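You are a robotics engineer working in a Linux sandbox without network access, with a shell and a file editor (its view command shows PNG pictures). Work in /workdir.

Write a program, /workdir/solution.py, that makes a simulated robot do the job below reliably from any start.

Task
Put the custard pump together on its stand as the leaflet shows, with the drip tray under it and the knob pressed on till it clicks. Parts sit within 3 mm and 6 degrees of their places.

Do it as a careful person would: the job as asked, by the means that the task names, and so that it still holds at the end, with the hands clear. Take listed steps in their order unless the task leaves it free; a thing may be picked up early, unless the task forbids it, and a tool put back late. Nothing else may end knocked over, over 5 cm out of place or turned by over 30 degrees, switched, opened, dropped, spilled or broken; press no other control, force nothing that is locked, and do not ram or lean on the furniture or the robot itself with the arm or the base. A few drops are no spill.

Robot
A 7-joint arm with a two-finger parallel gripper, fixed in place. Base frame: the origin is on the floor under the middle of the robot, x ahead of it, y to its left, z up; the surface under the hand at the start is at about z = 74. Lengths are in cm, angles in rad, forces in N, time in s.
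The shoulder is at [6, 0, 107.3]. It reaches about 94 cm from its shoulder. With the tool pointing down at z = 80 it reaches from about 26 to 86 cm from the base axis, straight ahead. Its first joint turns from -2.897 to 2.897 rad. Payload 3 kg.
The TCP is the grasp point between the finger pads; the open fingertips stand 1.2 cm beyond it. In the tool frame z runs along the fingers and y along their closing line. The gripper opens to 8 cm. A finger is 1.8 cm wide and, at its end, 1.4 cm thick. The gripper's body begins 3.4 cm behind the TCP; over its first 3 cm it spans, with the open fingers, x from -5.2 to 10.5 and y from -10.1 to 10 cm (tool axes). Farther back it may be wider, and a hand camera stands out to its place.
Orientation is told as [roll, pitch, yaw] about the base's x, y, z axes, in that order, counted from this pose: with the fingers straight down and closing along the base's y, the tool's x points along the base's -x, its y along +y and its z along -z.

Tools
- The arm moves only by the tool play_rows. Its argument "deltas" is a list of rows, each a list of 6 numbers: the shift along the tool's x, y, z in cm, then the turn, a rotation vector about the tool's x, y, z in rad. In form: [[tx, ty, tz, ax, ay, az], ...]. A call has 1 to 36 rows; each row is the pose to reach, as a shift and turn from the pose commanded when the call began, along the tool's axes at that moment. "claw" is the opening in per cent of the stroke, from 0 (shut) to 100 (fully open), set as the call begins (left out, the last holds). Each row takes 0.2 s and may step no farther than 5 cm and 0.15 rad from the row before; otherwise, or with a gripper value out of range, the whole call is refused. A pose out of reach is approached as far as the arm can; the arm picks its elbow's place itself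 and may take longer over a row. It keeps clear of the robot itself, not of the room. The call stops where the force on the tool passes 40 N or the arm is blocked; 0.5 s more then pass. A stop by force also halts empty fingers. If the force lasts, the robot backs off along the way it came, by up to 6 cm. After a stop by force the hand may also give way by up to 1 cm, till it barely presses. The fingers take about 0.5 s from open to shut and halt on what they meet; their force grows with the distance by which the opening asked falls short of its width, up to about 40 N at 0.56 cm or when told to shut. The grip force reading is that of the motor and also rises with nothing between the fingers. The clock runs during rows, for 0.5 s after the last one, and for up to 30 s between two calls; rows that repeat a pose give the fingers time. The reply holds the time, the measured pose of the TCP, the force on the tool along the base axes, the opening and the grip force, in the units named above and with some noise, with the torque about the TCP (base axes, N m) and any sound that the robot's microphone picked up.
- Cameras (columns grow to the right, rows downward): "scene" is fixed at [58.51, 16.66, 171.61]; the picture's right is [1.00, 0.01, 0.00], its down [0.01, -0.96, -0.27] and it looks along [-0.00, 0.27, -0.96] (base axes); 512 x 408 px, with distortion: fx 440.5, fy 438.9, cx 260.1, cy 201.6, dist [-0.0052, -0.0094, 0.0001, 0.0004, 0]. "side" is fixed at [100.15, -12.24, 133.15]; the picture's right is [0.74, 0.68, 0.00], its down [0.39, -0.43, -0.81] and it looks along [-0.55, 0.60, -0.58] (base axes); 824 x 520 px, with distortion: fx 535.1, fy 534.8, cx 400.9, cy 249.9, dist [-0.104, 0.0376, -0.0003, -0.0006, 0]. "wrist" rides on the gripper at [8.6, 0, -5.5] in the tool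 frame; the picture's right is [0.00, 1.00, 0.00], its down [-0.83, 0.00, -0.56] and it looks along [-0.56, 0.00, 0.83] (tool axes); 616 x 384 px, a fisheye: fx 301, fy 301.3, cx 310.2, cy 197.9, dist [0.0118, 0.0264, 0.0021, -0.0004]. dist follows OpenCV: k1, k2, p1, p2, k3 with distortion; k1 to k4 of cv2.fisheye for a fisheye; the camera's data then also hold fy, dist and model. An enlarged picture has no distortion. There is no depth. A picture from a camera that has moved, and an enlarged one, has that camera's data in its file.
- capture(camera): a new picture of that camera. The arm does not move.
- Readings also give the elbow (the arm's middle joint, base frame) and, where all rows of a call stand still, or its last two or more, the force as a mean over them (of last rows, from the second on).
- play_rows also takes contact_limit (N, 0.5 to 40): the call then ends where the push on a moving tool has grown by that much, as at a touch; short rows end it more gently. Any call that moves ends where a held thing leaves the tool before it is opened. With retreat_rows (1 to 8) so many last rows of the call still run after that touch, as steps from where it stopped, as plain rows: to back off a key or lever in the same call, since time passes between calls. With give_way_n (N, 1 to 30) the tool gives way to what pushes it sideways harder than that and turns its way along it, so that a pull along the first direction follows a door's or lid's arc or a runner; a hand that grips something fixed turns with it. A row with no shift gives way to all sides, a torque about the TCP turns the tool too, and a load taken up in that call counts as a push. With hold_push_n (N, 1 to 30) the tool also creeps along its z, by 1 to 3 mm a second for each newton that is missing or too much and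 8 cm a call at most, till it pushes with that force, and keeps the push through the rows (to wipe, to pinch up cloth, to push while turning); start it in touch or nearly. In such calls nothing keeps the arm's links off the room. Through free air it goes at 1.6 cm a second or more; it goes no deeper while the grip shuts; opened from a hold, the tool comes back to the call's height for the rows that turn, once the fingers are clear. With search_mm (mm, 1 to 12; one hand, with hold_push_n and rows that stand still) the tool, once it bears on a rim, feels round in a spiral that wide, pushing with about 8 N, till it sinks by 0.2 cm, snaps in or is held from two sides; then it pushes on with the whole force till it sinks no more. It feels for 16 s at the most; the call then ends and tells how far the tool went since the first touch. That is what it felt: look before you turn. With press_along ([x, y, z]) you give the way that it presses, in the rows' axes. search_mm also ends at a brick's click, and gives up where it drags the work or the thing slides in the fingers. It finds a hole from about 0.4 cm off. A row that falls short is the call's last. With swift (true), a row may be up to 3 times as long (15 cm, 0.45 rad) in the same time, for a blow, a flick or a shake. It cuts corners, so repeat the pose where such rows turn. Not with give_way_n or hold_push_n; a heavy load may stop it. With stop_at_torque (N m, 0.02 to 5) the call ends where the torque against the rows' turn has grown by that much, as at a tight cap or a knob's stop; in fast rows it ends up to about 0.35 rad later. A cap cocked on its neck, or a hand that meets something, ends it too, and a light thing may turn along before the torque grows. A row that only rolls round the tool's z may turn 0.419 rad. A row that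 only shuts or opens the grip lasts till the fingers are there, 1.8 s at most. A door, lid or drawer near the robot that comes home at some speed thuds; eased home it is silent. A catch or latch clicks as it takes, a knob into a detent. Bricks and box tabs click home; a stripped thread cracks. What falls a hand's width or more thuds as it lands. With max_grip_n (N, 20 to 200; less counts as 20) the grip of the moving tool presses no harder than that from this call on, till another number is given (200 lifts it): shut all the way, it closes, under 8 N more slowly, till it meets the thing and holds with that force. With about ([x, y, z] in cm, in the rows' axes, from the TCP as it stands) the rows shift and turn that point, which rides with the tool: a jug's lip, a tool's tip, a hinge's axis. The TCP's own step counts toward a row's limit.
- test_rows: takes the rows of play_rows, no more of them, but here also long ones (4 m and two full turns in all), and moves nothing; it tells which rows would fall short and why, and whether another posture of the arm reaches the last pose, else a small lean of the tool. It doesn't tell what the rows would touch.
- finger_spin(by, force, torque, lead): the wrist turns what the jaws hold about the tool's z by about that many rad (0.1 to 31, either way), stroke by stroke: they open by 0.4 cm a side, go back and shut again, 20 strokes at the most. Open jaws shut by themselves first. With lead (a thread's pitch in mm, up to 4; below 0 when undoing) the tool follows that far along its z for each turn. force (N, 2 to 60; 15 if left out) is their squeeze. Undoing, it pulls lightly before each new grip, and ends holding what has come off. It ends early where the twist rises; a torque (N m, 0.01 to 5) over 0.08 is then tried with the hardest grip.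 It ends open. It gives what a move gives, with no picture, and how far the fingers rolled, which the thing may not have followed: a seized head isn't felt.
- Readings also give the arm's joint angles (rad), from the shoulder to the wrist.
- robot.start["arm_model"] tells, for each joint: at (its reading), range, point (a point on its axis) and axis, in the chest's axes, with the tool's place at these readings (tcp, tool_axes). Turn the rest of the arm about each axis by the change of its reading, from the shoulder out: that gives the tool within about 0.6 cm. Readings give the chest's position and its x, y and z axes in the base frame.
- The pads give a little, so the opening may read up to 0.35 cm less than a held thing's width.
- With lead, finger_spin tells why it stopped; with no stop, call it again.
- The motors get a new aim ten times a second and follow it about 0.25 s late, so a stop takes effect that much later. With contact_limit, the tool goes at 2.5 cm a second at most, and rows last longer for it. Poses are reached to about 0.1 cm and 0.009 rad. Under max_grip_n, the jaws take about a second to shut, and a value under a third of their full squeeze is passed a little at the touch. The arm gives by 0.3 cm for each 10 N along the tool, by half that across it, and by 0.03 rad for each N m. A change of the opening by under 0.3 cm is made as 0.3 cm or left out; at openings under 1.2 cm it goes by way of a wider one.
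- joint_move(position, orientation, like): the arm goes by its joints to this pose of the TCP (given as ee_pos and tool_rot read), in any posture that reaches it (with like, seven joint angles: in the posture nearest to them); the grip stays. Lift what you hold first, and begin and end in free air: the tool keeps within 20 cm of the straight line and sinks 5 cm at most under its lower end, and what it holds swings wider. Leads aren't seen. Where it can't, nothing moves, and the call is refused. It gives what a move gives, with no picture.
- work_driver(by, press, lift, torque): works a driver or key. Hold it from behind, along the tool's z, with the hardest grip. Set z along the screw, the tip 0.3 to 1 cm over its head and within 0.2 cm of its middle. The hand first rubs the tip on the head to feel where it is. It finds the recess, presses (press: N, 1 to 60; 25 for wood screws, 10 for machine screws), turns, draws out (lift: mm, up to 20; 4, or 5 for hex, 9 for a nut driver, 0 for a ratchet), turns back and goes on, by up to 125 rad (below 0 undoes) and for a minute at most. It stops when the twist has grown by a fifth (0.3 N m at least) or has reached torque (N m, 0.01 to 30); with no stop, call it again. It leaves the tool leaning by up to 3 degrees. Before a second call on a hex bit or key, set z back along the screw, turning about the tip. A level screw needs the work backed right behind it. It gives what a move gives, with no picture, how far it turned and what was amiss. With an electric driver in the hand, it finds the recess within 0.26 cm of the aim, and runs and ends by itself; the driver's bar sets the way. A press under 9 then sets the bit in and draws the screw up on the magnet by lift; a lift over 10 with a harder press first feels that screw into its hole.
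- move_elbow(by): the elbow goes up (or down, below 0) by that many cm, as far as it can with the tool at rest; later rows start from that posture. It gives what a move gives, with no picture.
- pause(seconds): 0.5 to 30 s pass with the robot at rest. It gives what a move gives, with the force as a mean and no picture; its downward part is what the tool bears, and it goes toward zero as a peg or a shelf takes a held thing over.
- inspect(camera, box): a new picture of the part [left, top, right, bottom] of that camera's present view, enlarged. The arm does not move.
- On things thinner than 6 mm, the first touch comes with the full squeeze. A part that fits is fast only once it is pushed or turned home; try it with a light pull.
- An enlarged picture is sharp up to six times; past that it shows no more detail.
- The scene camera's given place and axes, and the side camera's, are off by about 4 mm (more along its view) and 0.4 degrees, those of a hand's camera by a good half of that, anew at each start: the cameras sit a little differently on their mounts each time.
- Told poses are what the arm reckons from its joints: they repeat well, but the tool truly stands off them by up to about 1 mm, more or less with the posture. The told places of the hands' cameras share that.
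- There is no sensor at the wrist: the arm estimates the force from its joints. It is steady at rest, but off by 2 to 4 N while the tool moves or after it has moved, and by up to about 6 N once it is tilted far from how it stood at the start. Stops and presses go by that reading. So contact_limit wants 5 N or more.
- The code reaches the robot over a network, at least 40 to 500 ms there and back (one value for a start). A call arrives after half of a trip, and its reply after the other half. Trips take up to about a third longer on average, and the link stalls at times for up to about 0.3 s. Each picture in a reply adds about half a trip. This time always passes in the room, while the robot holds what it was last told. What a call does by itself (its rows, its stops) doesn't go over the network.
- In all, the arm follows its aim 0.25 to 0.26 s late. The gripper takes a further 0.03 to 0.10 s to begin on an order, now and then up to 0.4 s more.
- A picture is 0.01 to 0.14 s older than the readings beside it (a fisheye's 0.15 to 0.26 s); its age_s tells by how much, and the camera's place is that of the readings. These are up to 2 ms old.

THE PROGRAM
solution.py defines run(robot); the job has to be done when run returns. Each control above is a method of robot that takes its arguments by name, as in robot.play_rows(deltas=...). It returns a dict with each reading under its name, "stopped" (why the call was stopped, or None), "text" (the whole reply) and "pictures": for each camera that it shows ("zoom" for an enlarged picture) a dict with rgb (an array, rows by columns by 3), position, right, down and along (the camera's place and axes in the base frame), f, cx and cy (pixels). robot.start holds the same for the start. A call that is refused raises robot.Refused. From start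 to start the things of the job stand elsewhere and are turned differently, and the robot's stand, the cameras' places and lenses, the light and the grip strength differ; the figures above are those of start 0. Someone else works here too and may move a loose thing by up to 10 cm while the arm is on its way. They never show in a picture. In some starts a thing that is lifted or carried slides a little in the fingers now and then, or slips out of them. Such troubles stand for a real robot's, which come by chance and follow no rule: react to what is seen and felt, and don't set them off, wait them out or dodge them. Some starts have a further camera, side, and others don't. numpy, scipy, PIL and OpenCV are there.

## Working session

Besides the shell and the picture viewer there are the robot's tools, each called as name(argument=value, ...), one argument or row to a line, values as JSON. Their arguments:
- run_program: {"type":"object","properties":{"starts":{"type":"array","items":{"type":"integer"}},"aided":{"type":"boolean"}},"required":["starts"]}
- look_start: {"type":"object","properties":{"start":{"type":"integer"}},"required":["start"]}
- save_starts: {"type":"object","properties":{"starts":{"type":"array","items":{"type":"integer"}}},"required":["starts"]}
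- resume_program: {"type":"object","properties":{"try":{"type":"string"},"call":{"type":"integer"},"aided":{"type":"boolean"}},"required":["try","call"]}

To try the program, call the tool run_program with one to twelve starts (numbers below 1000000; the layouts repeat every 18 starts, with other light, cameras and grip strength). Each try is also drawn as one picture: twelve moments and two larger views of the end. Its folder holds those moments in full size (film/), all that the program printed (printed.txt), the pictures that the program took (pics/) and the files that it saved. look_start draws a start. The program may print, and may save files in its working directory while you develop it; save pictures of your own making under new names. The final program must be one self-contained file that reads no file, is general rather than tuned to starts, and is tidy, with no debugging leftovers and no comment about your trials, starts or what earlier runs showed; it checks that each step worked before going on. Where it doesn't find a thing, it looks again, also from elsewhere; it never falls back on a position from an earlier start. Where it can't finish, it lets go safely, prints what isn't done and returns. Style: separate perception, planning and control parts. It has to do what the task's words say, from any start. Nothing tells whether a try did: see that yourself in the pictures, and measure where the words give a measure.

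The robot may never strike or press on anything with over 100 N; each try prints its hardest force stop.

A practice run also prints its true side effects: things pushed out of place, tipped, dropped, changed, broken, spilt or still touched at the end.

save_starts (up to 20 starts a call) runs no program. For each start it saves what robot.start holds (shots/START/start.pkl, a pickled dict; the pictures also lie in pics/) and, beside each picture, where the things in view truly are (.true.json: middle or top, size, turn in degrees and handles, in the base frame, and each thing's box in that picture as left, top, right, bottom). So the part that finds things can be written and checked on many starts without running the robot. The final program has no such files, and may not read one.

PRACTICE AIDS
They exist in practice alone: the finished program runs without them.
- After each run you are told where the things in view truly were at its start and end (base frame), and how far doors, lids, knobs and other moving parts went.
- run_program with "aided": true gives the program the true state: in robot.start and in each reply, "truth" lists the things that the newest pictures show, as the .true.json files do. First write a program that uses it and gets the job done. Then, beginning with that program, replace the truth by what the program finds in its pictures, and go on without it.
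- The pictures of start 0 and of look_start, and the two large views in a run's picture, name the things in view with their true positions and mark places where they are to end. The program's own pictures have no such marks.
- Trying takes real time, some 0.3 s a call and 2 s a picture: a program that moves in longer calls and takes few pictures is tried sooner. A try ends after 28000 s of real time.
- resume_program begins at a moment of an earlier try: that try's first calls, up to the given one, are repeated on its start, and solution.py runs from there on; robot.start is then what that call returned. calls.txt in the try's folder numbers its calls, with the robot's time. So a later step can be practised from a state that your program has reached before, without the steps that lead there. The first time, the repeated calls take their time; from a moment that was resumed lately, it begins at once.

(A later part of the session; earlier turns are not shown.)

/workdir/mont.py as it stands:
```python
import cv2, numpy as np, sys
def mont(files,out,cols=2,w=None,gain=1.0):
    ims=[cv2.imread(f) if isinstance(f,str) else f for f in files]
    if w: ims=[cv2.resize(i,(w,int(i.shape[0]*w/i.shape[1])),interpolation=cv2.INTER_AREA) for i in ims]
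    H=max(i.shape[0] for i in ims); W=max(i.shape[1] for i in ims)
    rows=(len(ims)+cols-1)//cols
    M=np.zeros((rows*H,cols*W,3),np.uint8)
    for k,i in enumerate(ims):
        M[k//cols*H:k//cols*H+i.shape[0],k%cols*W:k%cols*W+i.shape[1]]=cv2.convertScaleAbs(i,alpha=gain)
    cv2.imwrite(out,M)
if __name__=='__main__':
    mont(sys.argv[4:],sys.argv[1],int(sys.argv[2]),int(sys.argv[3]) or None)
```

run_program(
  starts=[120,121,122,123,124,125,126,127,128,129,130,131],
)

```text
start 120: the program ran to its end; ended at 488 s after 289 calls; force stops 0; side effects: none; picture: runs/080_start120/film.png
truly, at the start (base frame, cm): custard pump stand middle [51.5, 39.1, 77.8], turned -43.0 degrees; drip tray middle [61.1, 18.0, 74.9], turned 132.0 degrees; pump nozzle middle [39.7, 31.9, 76.4], turned 75.0 degrees; seal ring middle [39.9, 31.7, 74.4], turned -125.0 degrees; pump barrel middle [73.7, 24.7, 76.6], turned -90.0 degrees; plunger spring middle [45.4, 22.1, 75.3], turned -99.0 degrees; custard hopper middle [39.1, 47.3, 77.6], turned -52.0 degrees; pump plunger middle [69.8, 31.0, 80.1], turned -46.0 degrees; custard sieve middle [28.2, 55.3, 75.0], turned -44.0 degrees; hopper lid middle [23.8, 39.9, 75.3], turned -144.0 degrees; plunger knob middle [29.9, 31.8, 75.3], turned 59.0 degrees
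truly, at the end (base frame, cm): custard pump stand middle [51.5, 39.1, 77.8], turned -43.0 degrees; drip tray middle [49.1, 36.4, 76.4], turned -43.0 degrees; pump nozzle middle [50.2, 37.6, 81.4], turned 76.0 degrees; seal ring middle [50.2, 37.7, 82.0], turned -124.0 degrees; pump barrel middle [50.2, 37.6, 85.0], turned -135.0 degrees; plunger spring middle [50.3, 37.6, 85.1], turned -82.0 degrees; custard hopper middle [50.2, 37.6, 89.8], turned -68.0 degrees; pump plunger middle [50.2, 37.5, 92.0], turned -32.0 degrees; custard sieve middle [50.2, 37.6, 91.9], turned -73.0 degrees; hopper lid middle [50.2, 37.6, 94.1], turned -158.0 degrees; plunger knob middle [50.2, 37.5, 97.9], turned 43.0 degrees; custard pump leaflet middle [66.5, 55.8, 87.3], turned -42.0 degrees; pump parts holder middle [67.9, 33.0, 75.1], turned -46.0 degrees
The pump is assembled and the knob has clicked.

start 121: the program ran to its end; ended at 489 s after 269 calls; force stops 0; side effects: none; picture: runs/080_start121/film.png
truly, at the start (base frame, cm): custard pump stand middle [66.0, 32.5, 77.8], turned -40.0 degrees; drip tray middle [63.0, 10.4, 74.9], turned 15.0 degrees; pump nozzle middle [85.7, 27.7, 76.4], turned -125.0 degrees; seal ring middle [85.1, 8.8, 74.4], turned 25.0 degrees; pump barrel middle [76.1, 12.8, 76.6], turned 105.0 degrees; plunger spring middle [72.3, 1.5, 75.3], turned -107.0 degrees; custard hopper middle [55.6, 42.6, 77.6], turned -50.0 degrees; pump plunger middle [79.9, 22.0, 80.1], turned -46.0 degrees; custard sieve middle [49.0, 55.6, 75.0], turned -119.0 degrees; hopper lid middle [37.5, 32.9, 75.3], turned -56.0 degrees; plunger knob middle [51.0, 24.6, 75.3], turned 149.0 degrees
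truly, at the end (base frame, cm): custard pump stand middle [66.0, 32.5, 77.8], turned -40.0 degrees; drip tray middle [63.8, 29.8, 76.4], turned -40.0 degrees; pump nozzle middle [64.7, 31.0, 81.4], turned -112.0 degrees; seal ring middle [64.7, 31.0, 82.0], turned 126.0 degrees; pump barrel middle [64.7, 31.0, 85.0], turned 105.0 degrees; plunger spring middle [64.7, 31.0, 85.1], turned -104.0 degrees; custard hopper middle [64.7, 31.0, 89.8], turned -66.0 degrees; pump plunger middle [64.6, 31.0, 92.0], turned -29.0 degrees; custard sieve middle [64.7, 31.0, 91.9], turned -130.0 degrees; hopper lid middle [64.7, 31.0, 94.1], turned -72.0 degrees; plunger knob middle [64.6, 31.0, 97.9], turned 149.0 degrees; pump parts holder middle [78.0, 24.0, 75.1], turned -46.0 degrees; custard pump leaflet middle [84.3, 50.5, 87.3], turned -39.0 degrees
The pump is assembled and the knob has clicked.

start 122: the program ran to its end; ended at 434 s after 264 calls; force stops 0; side effects: none; picture: runs/080_start122/film.png
truly, at the start (base frame, cm): custard pump stand middle [59.2, 48.0, 77.8], turned -42.0 degrees; drip tray middle [48.1, 34.5, 74.9], turned 66.0 degrees; pump nozzle middle [63.5, 32.3, 76.4], turned -13.0 degrees; seal ring middle [66.1, 11.5, 74.4], turned 79.0 degrees; pump barrel middle [71.1, 27.0, 76.6], turned -96.0 degrees; plunger spring middle [59.5, 28.8, 75.3], turned 50.0 degrees; custard hopper middle [40.8, 61.7, 77.6], turned -151.0 degrees; pump plunger middle [73.4, 37.2, 80.1], turned -34.0 degrees; custard sieve middle [26.8, 53.6, 75.0], turned 51.0 degrees; hopper lid middle [35.7, 43.4, 75.3], turned -59.0 degrees; plunger knob middle [61.3, 21.3, 75.3], turned 82.0 degrees; tartlet middle [73.8, 5.2, 75.5], turned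 135.0 degrees; tartlet middle [79.8, 11.2, 75.5], turned -175.0 degrees
truly, at the end (base frame, cm): custard pump stand middle [59.2, 48.0, 77.8], turned -42.0 degrees; drip tray middle [56.9, 45.4, 76.4], turned -41.0 degrees; pump nozzle middle [57.9, 46.6, 81.4], turned 2.0 degrees; seal ring middle [57.9, 46.6, 82.0], turned 119.0 degrees; pump barrel middle [57.8, 46.6, 85.0], turned -80.0 degrees; plunger spring middle [57.9, 46.5, 85.1], turned 68.0 degrees; custard hopper middle [57.8, 46.5, 89.8], turned -168.0 degrees; pump plunger middle [57.9, 46.5, 92.0], turned -14.0 degrees; custard sieve middle [57.9, 46.5, 91.9], turned 20.0 degrees; hopper lid middle [57.9, 46.6, 94.1], turned -89.0 degrees; plunger knob middle [57.9, 46.5, 98.0], turned 112.0 degrees; custard pump leaflet middle [78.3, 61.2, 87.3], turned -50.0 degrees; pump parts holder middle [71.1, 38.8, 75.1], turned -34.0 degrees
truly, parts that move: pink tart box inner wall turns from 90 (shut) to 0 (open) degrees: -0 at the start, -0 to -0 on the way, -0 at the end
The pump is assembled and the knob has clicked.

start 123: the program ran to its end; ended at 495 s after 269 calls; force stops 0; side effects: none; picture: runs/080_start123/film.png
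truly, at the start (base frame, cm): custard pump stand middle [68.3, -19.4, 77.8], turned -90.0 degrees; drip tray middle [52.0, -35.5, 74.9], turned -35.0 degrees; pump nozzle middle [79.7, -31.7, 76.4], turned -48.0 degrees; seal ring middle [62.8, -36.4, 74.4], turned 99.0 degrees; pump barrel middle [58.5, -49.0, 76.6], turned -22.0 degrees; plunger spring middle [56.3, -18.3, 75.3], turned 110.0 degrees; custard hopper middle [70.6, -2.3, 77.6], turned 102.0 degrees; pump plunger middle [69.9, -42.0, 80.1], turned -97.0 degrees; custard sieve middle [52.1, 6.5, 75.0], turned -166.0 degrees; hopper lid middle [47.2, -9.1, 75.3], turned 97.0 degrees; plunger knob middle [48.3, -23.2, 75.3], turned 76.0 degrees
truly, at the end (base frame, cm): custard pump stand middle [68.3, -19.4, 77.8], turned -90.0 degrees; drip tray middle [64.8, -19.5, 76.4], turned -90.0 degrees; pump nozzle middle [66.4, -19.5, 81.4], turned -33.0 degrees; seal ring middle [66.4, -19.5, 82.0], turned 117.0 degrees; pump barrel middle [66.4, -19.5, 85.0], turned -6.0 degrees; plunger spring middle [66.4, -19.4, 85.1], turned 78.0 degrees; custard hopper middle [66.4, -19.4, 89.8], turned 86.0 degrees; pump plunger middle [66.5, -19.5, 92.0], turned -74.0 degrees; custard sieve middle [66.5, -19.5, 91.9], turned 164.0 degrees; hopper lid middle [66.4, -19.5, 94.1], turned 97.0 degrees; plunger knob middle [66.5, -19.5, 97.9], turned 91.0 degrees; custard pump leaflet middle [93.0, -25.0, 87.3], turned -91.0 degrees; pump parts holder middle [70.2, -39.2, 75.1], turned -97.0 degrees
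The pump is assembled and the knob has clicked.

start 124: the program ran to its end; ended at 427 s after 266 calls; force stops 0; side effects: none; picture: runs/080_start124/film.png
truly, at the start (base frame, cm): custard pump stand middle [55.8, 52.2, 77.8], turned -44.0 degrees; drip tray middle [49.3, 30.7, 74.9], turned 162.0 degrees; pump nozzle middle [64.8, 24.5, 76.4], turned 177.0 degrees; seal ring middle [55.5, 19.4, 74.4], turned 119.0 degrees; pump barrel middle [62.9, 17.7, 76.6], turned 133.0 degrees; plunger spring middle [67.2, 32.6, 75.3], turned 1.0 degrees; custard hopper middle [39.1, 62.1, 77.6], turned -75.0 degrees; pump plunger middle [70.6, 40.0, 80.1], turned -65.0 degrees; custard sieve middle [23.6, 57.2, 75.0], turned 132.0 degrees; hopper lid middle [30.5, 44.0, 75.3], turned -119.0 degrees; plunger knob middle [83.5, 39.3, 75.3], turned -98.0 degrees; tartlet middle [70.3, 8.8, 75.5], turned 135.0 degrees; tartlet middle [76.2, 14.7, 75.5], turned -175.0 degrees; narrow tray middle [79.2, 17.7, 74.4], turned -45.0 degrees; pump parts holder middle [69.4, 42.5, 75.1], turned -65.0 degrees; tartlet middle [82.2, 20.6, 75.5], turned -125.0 degrees
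truly, at the end (base frame, cm): custard pump stand middle [55.8, 52.2, 77.8], turned -44.0 degrees; drip tray middle [53.3, 49.7, 76.4], turned -43.0 degrees; pump nozzle middle [54.5, 50.8, 81.4], turned -170.0 degrees; seal ring middle [54.5, 50.7, 82.0], turned 142.0 degrees; pump barrel middle [54.4, 50.8, 85.0], turned 163.0 degrees; plunger spring middle [54.5, 50.8, 85.1], turned 25.0 degrees; custard hopper middle [54.4, 50.8, 89.8], turned -90.0 degrees; pump plunger middle [54.5, 50.8, 92.0], turned -45.0 degrees; custard sieve middle [54.4, 50.8, 91.9], turned 102.0 degrees; hopper lid middle [54.4, 50.8, 94.1], turned -133.0 degrees; plunger knob middle [54.5, 50.8, 97.9], turned 173.0 degrees; custard pump leaflet middle [70.0, 69.4, 87.3], turned -40.0 degrees; pump parts holder middle [69.4, 42.5, 75.1], turned -65.0 degrees
truly, parts that move: pink tart box inner wall turns from 90 (shut) to 0 (open) degrees: -0 at the start, -0 to -0 on the way, -0 at the end
The pump is assembled and the knob has clicked.

start 125: the program ran to its end; ended at 555 s after 312 calls; force stops 0; side effects: none; picture: runs/080_start125/film.png
truly, at the start (base frame, cm): custard pump stand middle [65.8, 36.7, 77.8], turned -47.0 degrees; drip tray middle [72.6, 10.1, 74.9], turned 125.0 degrees; pump nozzle middle [84.3, 12.0, 76.4], turned 71.0 degrees; seal ring middle [61.9, 15.5, 74.4], turned -22.0 degrees; pump barrel middle [82.9, 35.8, 76.6], turned 144.0 degrees; plunger spring middle [74.0, 22.9, 75.3], turned 171.0 degrees; custard hopper middle [53.5, 56.9, 77.6], turned -140.0 degrees; pump plunger middle [81.9, 25.1, 80.1], turned -41.0 degrees; custard sieve middle [42.6, 42.6, 75.0], turned -122.0 degrees; hopper lid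 middle [51.8, 27.4, 75.3], turned -34.0 degrees; plunger knob middle [79.2, 17.6, 75.3], turned 136.0 degrees
truly, at the end (base frame, cm): custard pump stand middle [65.8, 36.7, 77.8], turned -47.0 degrees; drip tray middle [63.2, 34.3, 76.4], turned -47.0 degrees; seal ring middle [64.4, 35.3, 82.0], turned -7.0 degrees; pump barrel middle [64.3, 35.3, 85.0], turned 115.0 degrees; custard hopper middle [64.4, 35.3, 89.8], turned -157.0 degrees; pump plunger middle [64.4, 35.3, 92.0], turned -28.0 degrees; custard sieve middle [64.3, 35.3, 91.9], turned -134.0 degrees; hopper lid middle [64.3, 35.3, 94.1], turned -40.0 degrees; plunger knob middle [64.4, 35.3, 97.9], turned 151.0 degrees; pump parts holder middle [79.8, 27.0, 75.1], turned -41.0 degrees; custard pump leaflet middle [83.8, 57.6, 87.3], turned -40.0 degrees
truly, parts that move: pink tart box inner wall turns from 90 (shut) to 0 (open) degrees: -0 at the start, -0 to -0 on the way, -0 at the end
Looking again: the fingers did not close on the lid.
The pump is assembled and the knob has clicked.

start 126: the program ran to its end; ended at 520 s after 290 calls; force stops 0; side effects: none; picture: runs/080_start126/film.png
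truly, at the start (base frame, cm): custard pump stand middle [51.3, 35.2, 77.8], turned -54.0 degrees; drip tray middle [66.1, 18.0, 74.9], turned 47.0 degrees; pump nozzle middle [60.6, 48.2, 76.4], turned 175.0 degrees; seal ring middle [60.5, 12.2, 74.4], turned 54.0 degrees; pump barrel middle [76.7, 24.2, 76.6], turned 83.0 degrees; plunger spring middle [40.9, 28.0, 75.3], turned 61.0 degrees; custard hopper middle [49.0, 58.6, 77.6], turned -26.0 degrees; pump plunger middle [74.7, 34.2, 80.1], turned -45.0 degrees; custard sieve middle [29.8, 57.0, 75.0], turned -117.0 degrees; hopper lid middle [38.0, 44.7, 75.3], turned -53.0 degrees; plunger knob middle [68.8, 26.8, 75.3], turned -26.0 degrees; tartlet middle [73.8, 5.2, 75.5], turned 135.0 degrees; tartlet middle [79.8, 11.2, 75.5], turned -175.0 degrees; pump parts holder middle [72.7, 36.1, 75.1], turned -45.0 degrees; narrow tray middle [82.7, 14.1, 74.4], turned -45.0 degrees
truly, at the end (base frame, cm): custard pump stand middle [51.3, 35.2, 77.8], turned -54.0 degrees; drip tray middle [48.5, 33.2, 76.4], turned -54.0 degrees; pump nozzle middle [49.7, 34.0, 81.4], turned -156.0 degrees; seal ring middle [49.7, 34.1, 82.0], turned 86.0 degrees; pump barrel middle [49.6, 34.0, 85.0], turned 67.0 degrees; plunger spring middle [49.7, 34.0, 85.1], turned 74.0 degrees; custard hopper middle [49.6, 34.1, 89.8], turned -40.0 degrees; pump plunger middle [49.6, 34.0, 92.0], turned -31.0 degrees; custard sieve middle [49.7, 34.0, 91.9], turned -129.0 degrees; hopper lid middle [49.6, 34.1, 94.1], turned -9.0 degrees; plunger knob middle [49.6, 34.0, 97.9], turned 34.0 degrees; pump parts holder middle [72.7, 36.1, 75.1], turned -45.0 degrees
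The pump is assembled and the knob has clicked.

start 127: the program ran to its end; ended at 486 s after 282 calls; force stops 0; side effects: none; picture: runs/080_start127/film.png
truly, at the start (base frame, cm): custard pump stand middle [58.8, 44.6, 77.8], turned -45.0 degrees; drip tray middle [48.2, 29.8, 74.9], turned -65.0 degrees; pump nozzle middle [49.0, 50.4, 76.4], turned -123.0 degrees; seal ring middle [62.2, 25.5, 74.4], turned -151.0 degrees; pump barrel middle [83.4, 30.3, 76.6], turned 99.0 degrees; plunger spring middle [62.5, 16.6, 75.3], turned 162.0 degrees; custard hopper middle [43.6, 59.8, 77.6], turned -59.0 degrees; pump plunger middle [70.6, 31.3, 80.1], turned -40.0 degrees; custard sieve middle [27.2, 54.1, 75.0], turned -74.0 degrees; hopper lid middle [37.4, 40.5, 75.3], turned -93.0 degrees; plunger knob middle [68.5, 21.3, 75.3], turned -179.0 degrees; tartlet middle [73.8, 5.2, 75.5], turned 135.0 degrees; tartlet middle [79.8, 11.2, 75.5], turned -175.0 degrees; pink tart box right front ear middle [85.9, -7.8, 74.1], turned to -0.0 degrees (shut 90.0, open 0.0)
truly, at the end (base frame, cm): custard pump stand middle [58.8, 44.6, 77.8], turned -45.0 degrees; drip tray middle [56.3, 42.1, 76.4], turned -45.0 degrees; pump nozzle middle [57.4, 43.2, 81.4], turned 177.0 degrees; seal ring middle [57.4, 43.2, 82.0], turned -128.0 degrees; pump barrel middle [57.4, 43.1, 85.0], turned 114.0 degrees; plunger spring middle [57.4, 43.1, 85.1], turned 179.0 degrees; custard hopper middle [57.4, 43.2, 89.8], turned -74.0 degrees; pump plunger middle [57.4, 43.2, 92.0], turned -14.0 degrees; custard sieve middle [57.4, 43.1, 91.9], turned -104.0 degrees; hopper lid middle [57.4, 43.1, 94.1], turned -93.0 degrees; plunger knob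 middle [57.4, 43.2, 97.9], turned -149.0 degrees; custard pump leaflet middle [73.5, 59.9, 87.3], turned -44.0 degrees; pump parts holder middle [68.4, 33.1, 75.1], turned -40.0 degrees
truly, parts that move: pink tart box right front ear turns from 90 (shut) to 0 (open) degrees: -0 at the start, -0 to -0 on the way, -0 at the end
Looking again: the drip tray is not as it was.
The pump is assembled and the knob has clicked.

start 128: the program ran to its end; ended at 523 s after 289 calls; force stops 0; side effects: none; picture: runs/080_start128/film.png
truly, at the start (base frame, cm): custard pump stand middle [54.4, 48.7, 77.8], turned -45.0 degrees; drip tray middle [45.1, 35.7, 74.9], turned -153.0 degrees; pump nozzle middle [73.3, 25.2, 76.4], turned 132.0 degrees; seal ring middle [65.1, 19.1, 74.4], turned -163.0 degrees; pump barrel middle [35.3, 45.2, 76.6], turned 0.0 degrees; plunger spring middle [70.4, 41.9, 75.3], turned -24.0 degrees; custard hopper middle [45.1, 60.7, 77.6], turned -41.0 degrees; pump plunger middle [65.2, 34.0, 80.1], turned -22.0 degrees; custard sieve middle [35.4, 68.2, 75.0], turned 44.0 degrees; hopper lid middle [26.4, 53.5, 75.3], turned 171.0 degrees; plunger knob middle [55.6, 21.9, 75.3], turned 154.0 degrees
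truly, at the end (base frame, cm): custard pump stand middle [54.4, 48.7, 77.8], turned -45.0 degrees; drip tray middle [52.0, 46.1, 76.4], turned -45.0 degrees; pump nozzle middle [53.0, 47.2, 81.4], turned 176.0 degrees; seal ring middle [53.0, 47.3, 82.0], turned -142.0 degrees; pump barrel middle [52.9, 47.3, 85.0], turned -15.0 degrees; plunger spring middle [53.0, 47.4, 85.1], turned 6.0 degrees; custard hopper middle [53.0, 47.2, 89.8], turned -58.0 degrees; pump plunger middle [52.9, 47.3, 92.0], turned 0.0 degrees; custard sieve middle [52.9, 47.3, 91.9], turned 23.0 degrees; hopper lid middle [52.9, 47.3, 94.1], turned 146.0 degrees; plunger knob middle [52.9, 47.3, 97.9], turned 170.0 degrees; pump parts holder middle [62.6, 35.0, 75.1], turned -22.0 degrees; custard pump leaflet middle [70.8, 70.4, 87.3], turned -29.0 degrees
The pump is assembled and the knob has clicked.

start 129: the program ran to its end; ended at 498 s after 307 calls; force stops 0; side effects: none; picture: runs/080_start129/film.png
truly, at the start (base frame, cm): custard pump stand middle [63.0, 49.1, 77.8], turned -38.0 degrees; drip tray middle [52.9, 29.5, 74.9], turned 10.0 degrees; pump nozzle middle [59.7, 18.5, 76.4], turned -129.0 degrees; seal ring middle [64.9, 21.0, 74.4], turned -3.0 degrees; pump barrel middle [73.1, 23.8, 76.6], turned -122.0 degrees; plunger spring middle [88.5, 33.4, 75.3], turned -1.0 degrees; custard hopper middle [52.0, 64.3, 77.6], turned 157.0 degrees; pump plunger middle [80.5, 38.1, 80.1], turned -13.0 degrees; custard sieve middle [31.9, 61.5, 75.0], turned -54.0 degrees; hopper lid middle [40.4, 46.7, 75.3], turned 68.0 degrees; plunger knob middle [65.8, 35.4, 75.3], turned -48.0 degrees
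truly, at the end (base frame, cm): custard pump stand middle [63.0, 49.1, 77.8], turned -38.0 degrees; drip tray middle [60.8, 46.3, 76.4], turned -39.0 degrees; pump nozzle middle [61.8, 47.4, 81.4], turned -100.0 degrees; seal ring middle [61.8, 47.4, 82.0], turned 8.0 degrees; pump barrel middle [61.8, 47.5, 85.0], turned -92.0 degrees; plunger spring middle [61.8, 47.5, 85.1], turned -70.0 degrees; custard hopper middle [61.7, 47.5, 89.8], turned 125.0 degrees; pump plunger middle [61.8, 47.4, 92.0], turned 1.0 degrees; custard sieve middle [61.8, 47.4, 91.9], turned -69.0 degrees; hopper lid middle [61.8, 47.5, 94.1], turned 56.0 degrees; plunger knob middle [61.8, 47.4, 98.0], turned -79.0 degrees; custard pump leaflet middle [85.3, 61.4, 87.3], turned -48.0 degrees; pump parts holder middle [77.8, 38.7, 75.1], turned -13.0 degrees
The pump is assembled and the knob has clicked.

start 130: the program ran to its end; ended at 494 s after 274 calls; force stops 0; side effects: none; picture: runs/080_start130/film.png
truly, at the start (base frame, cm): custard pump stand middle [29.0, 52.5, 77.8], turned 0.0 degrees; drip tray middle [50.0, 37.5, 74.9], turned 8.0 degrees; pump nozzle middle [48.6, 61.9, 76.4], turned 76.0 degrees; seal ring middle [58.5, 39.1, 74.4], turned 179.0 degrees; pump barrel middle [53.4, 49.7, 76.6], turned -155.0 degrees; plunger spring middle [39.5, 45.1, 75.3], turned -147.0 degrees; custard hopper middle [11.3, 41.7, 77.6], turned -83.0 degrees; pump plunger middle [47.2, 56.3, 80.1], turned 3.0 degrees; custard sieve middle [3.8, 67.5, 75.0], turned 132.0 degrees; hopper lid middle [27.4, 36.9, 75.3], turned -84.0 degrees; plunger knob middle [55.6, 58.8, 75.3], turned -130.0 degrees; pump parts holder middle [44.4, 56.2, 75.1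], turned 3.0 degrees
truly, at the end (base frame, cm): custard pump stand middle [29.0, 52.5, 77.8], turned 0.0 degrees; drip tray middle [29.0, 49.0, 76.4], turned 0.0 degrees; pump nozzle middle [29.0, 50.5, 81.4], turned 30.0 degrees; seal ring middle [29.0, 50.5, 82.0], turned 177.0 degrees; pump barrel middle [29.0, 50.5, 85.0], turned 175.0 degrees; plunger spring middle [29.0, 50.6, 85.1], turned -100.0 degrees; custard hopper middle [29.0, 50.4, 89.8], turned -98.0 degrees; pump plunger middle [29.0, 50.4, 92.0], turned 15.0 degrees; custard sieve middle [29.0, 50.4, 91.9], turned 106.0 degrees; hopper lid middle [29.0, 50.5, 94.1], turned -99.0 degrees; plunger knob middle [29.0, 50.4, 97.9], turned -130.0 degrees; pump parts holder middle [44.4, 56.2, 75.1], turned 3.0 degrees; custard pump leaflet middle [34.9, 80.1, 87.3], turned -15.0 degrees
The pump is assembled and the knob has clicked.

start 131: the program ran to its end; ended at 436 s after 267 calls; force stops 0; side effects: none; picture: runs/080_start131/film.png
truly, at the start (base frame, cm): custard pump stand middle [63.6, 35.3, 77.8], turned -45.0 degrees; drip tray middle [62.8, 8.4, 74.9], turned 40.0 degrees; pump nozzle middle [70.2, 24.5, 76.4], turned -136.0 degrees; seal ring middle [76.5, 8.9, 74.4], turned 7.0 degrees; pump barrel middle [68.5, 13.9, 76.6], turned -47.0 degrees; plunger spring middle [54.6, 19.4, 75.3], turned -117.0 degrees; custard hopper middle [52.5, 51.3, 77.6], turned 114.0 degrees; pump plunger middle [81.0, 28.8, 80.1], turned -33.0 degrees; custard sieve middle [34.0, 43.3, 75.0], turned 7.0 degrees; hopper lid middle [43.7, 30.1, 75.3], turned -73.0 degrees; plunger knob middle [73.7, 17.0, 75.3], turned -72.0 degrees
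truly, at the end (base frame, cm): custard pump stand middle [63.6, 35.3, 77.8], turned -45.0 degrees; drip tray middle [61.2, 32.8, 76.4], turned -45.0 degrees; pump nozzle middle [62.2, 33.9, 81.4], turned -92.0 degrees; seal ring middle [62.2, 33.9, 82.0], turned 20.0 degrees; pump barrel middle [62.2, 33.8, 85.0], turned -31.0 degrees; plunger spring middle [62.3, 33.8, 85.1], turned -122.0 degrees; custard hopper middle [62.2, 33.9, 89.8], turned 104.0 degrees; pump plunger middle [62.3, 33.8, 92.0], turned -30.0 degrees; custard sieve middle [62.3, 33.8, 91.9], turned -17.0 degrees; hopper lid middle [62.3, 33.8, 94.1], turned -82.0 degrees; plunger knob middle [62.3, 33.8, 97.9], turned -26.0 degrees; custard pump leaflet middle [83.2, 51.1, 87.3], turned -37.0 degrees; pump parts holder middle [78.6, 30.3, 75.1], turned -33.0 degrees
The pump is assembled and the knob has clicked.
```

```bash
cd /workdir && cp solution.py final_080.py && cp -r src src_080 && grep -l "did not close on the lid" runs/*/printed.txt runs/*/log.txt; ls runs/080_start125/pics | grep png | tail -32 | tr '\n' ' '
```

```text
runs/052_start95/printed.txt
runs/067_start119/printed.txt
runs/080_start125/printed.txt
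runs/020_start3/log.txt
runs/052_start95/log.txt
258_wrist.png 263_zoom.png 265_wrist.png 267_zoom.png 268_zoom.png 269_wrist.png 277_zoom.png 282_zoom.png 283_wrist.png 294_scene.png 295_scene.png 296_zoom.png 297_side.png 298_zoom.png 302_zoom.png 304_zoom.png 308_zoom.png 309_wrist.png 313_zoom.png 315_wrist.png 317_zoom.png 318_zoom.png 319_wrist.png 327_zoom.png 332_zoom.png 333_wrist.png 337_zoom.png 339_wrist.png 342_zoom.png 343_zoom.png 344_wrist.png 351_zoom.png 
```

View /workdir/runs/080_start125/film.png

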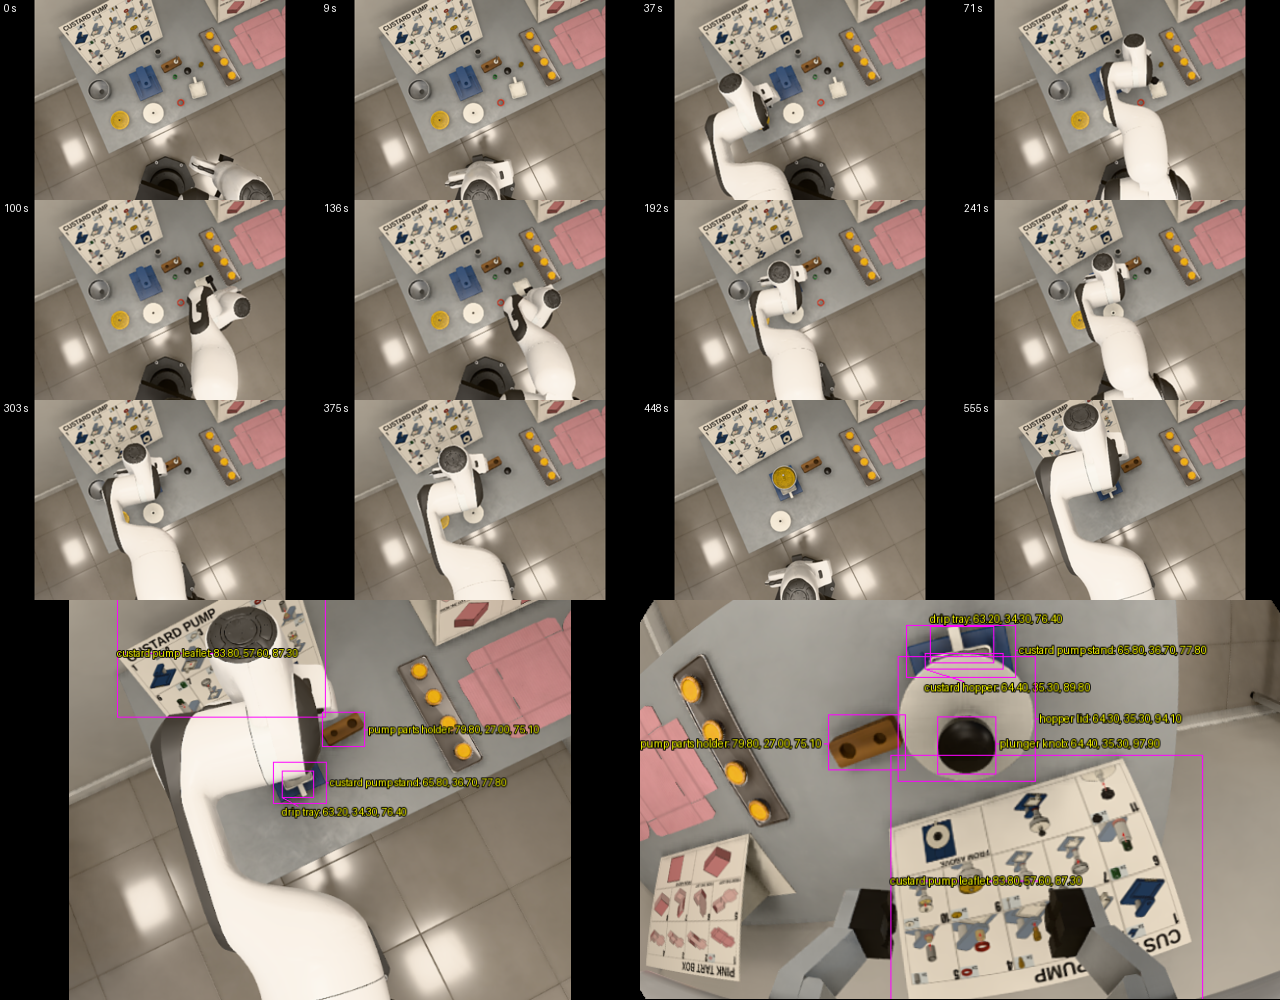

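```bash
cd /workdir && python3 mont.py /tmp/m.png 3 480 runs/080_start125/pics/{282_zoom,283_wrist,294_scene}.png; grep -B12 -A3 "did not close on the lid" runs/052_start95/log.txt | cut -c1-200; grep "placed lid" runs/052_start95/log.txt
```

```text
  #56 play_[8]  t622 [70.01, 15.21, 82.6] F[1.6, 2.5, -1.1] w2.01/0 q3=-0.02 
Traceback (most recent call last):
  File "solution.py", line 2674, in run
    try: _run(SPY)
         ~~~~^^^^^
  File "solution.py", line 2690, in _run
    job.pick(kind, lambda rest, load: way_down(rest, load, spot)); tell('picked')
    ~~~~~~~~^^^^^^^^^^^^^^^^^^^^^^^^^^^^^^^^^^^^^^^^^^^^^^^^^^^^^
  File "solution.py", line 2603, in g
    return f(self, *a, **k)
  File "solution.py", line 2318, in pick
    raise Trouble(f"the fingers did not {'close on' if reached else 'get down to'} the {kind.name}")
<run_path>.Trouble: the fingers did not close on the lid

real time 104 cpu 40
   placed lid (array([62.9, 16.1, 74. ]), 'err [ 0.06 -0.85  0.  ] tilt 0.0/180')
   placed lid (array([62.8, 17. , 76.6]), 'err [-0.   -0.03  0.02] tilt 179.9/180')
```

View /tmp/m.png

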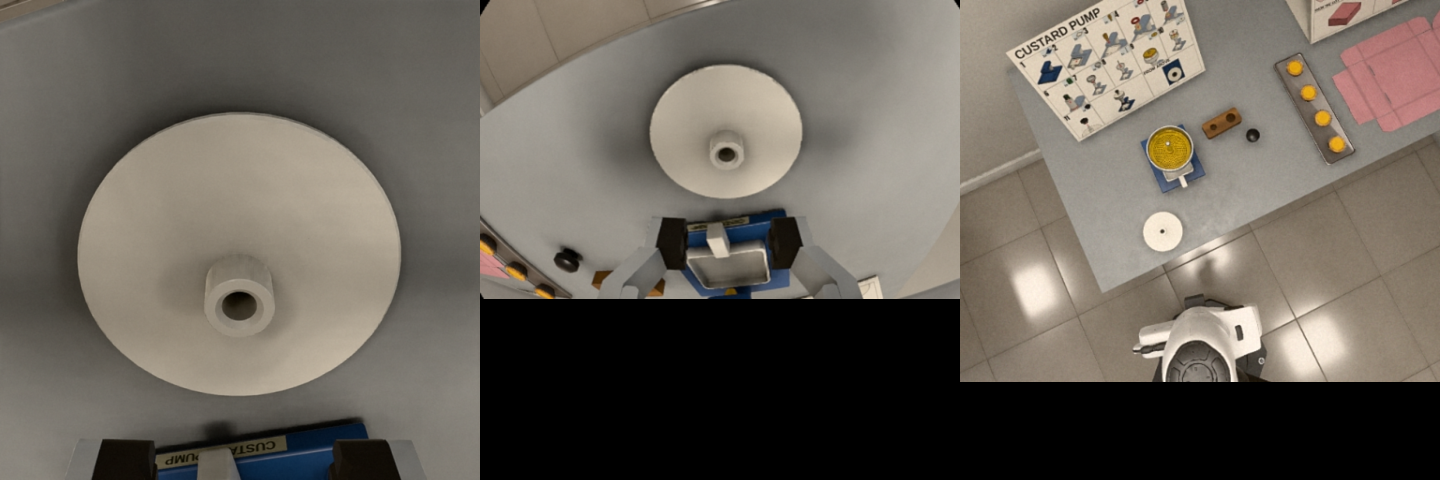

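```bash
cd /workdir && cmp solution.py final_080.py && echo same && diff -r src src_080 && echo src same
```

```text
same
src same
```

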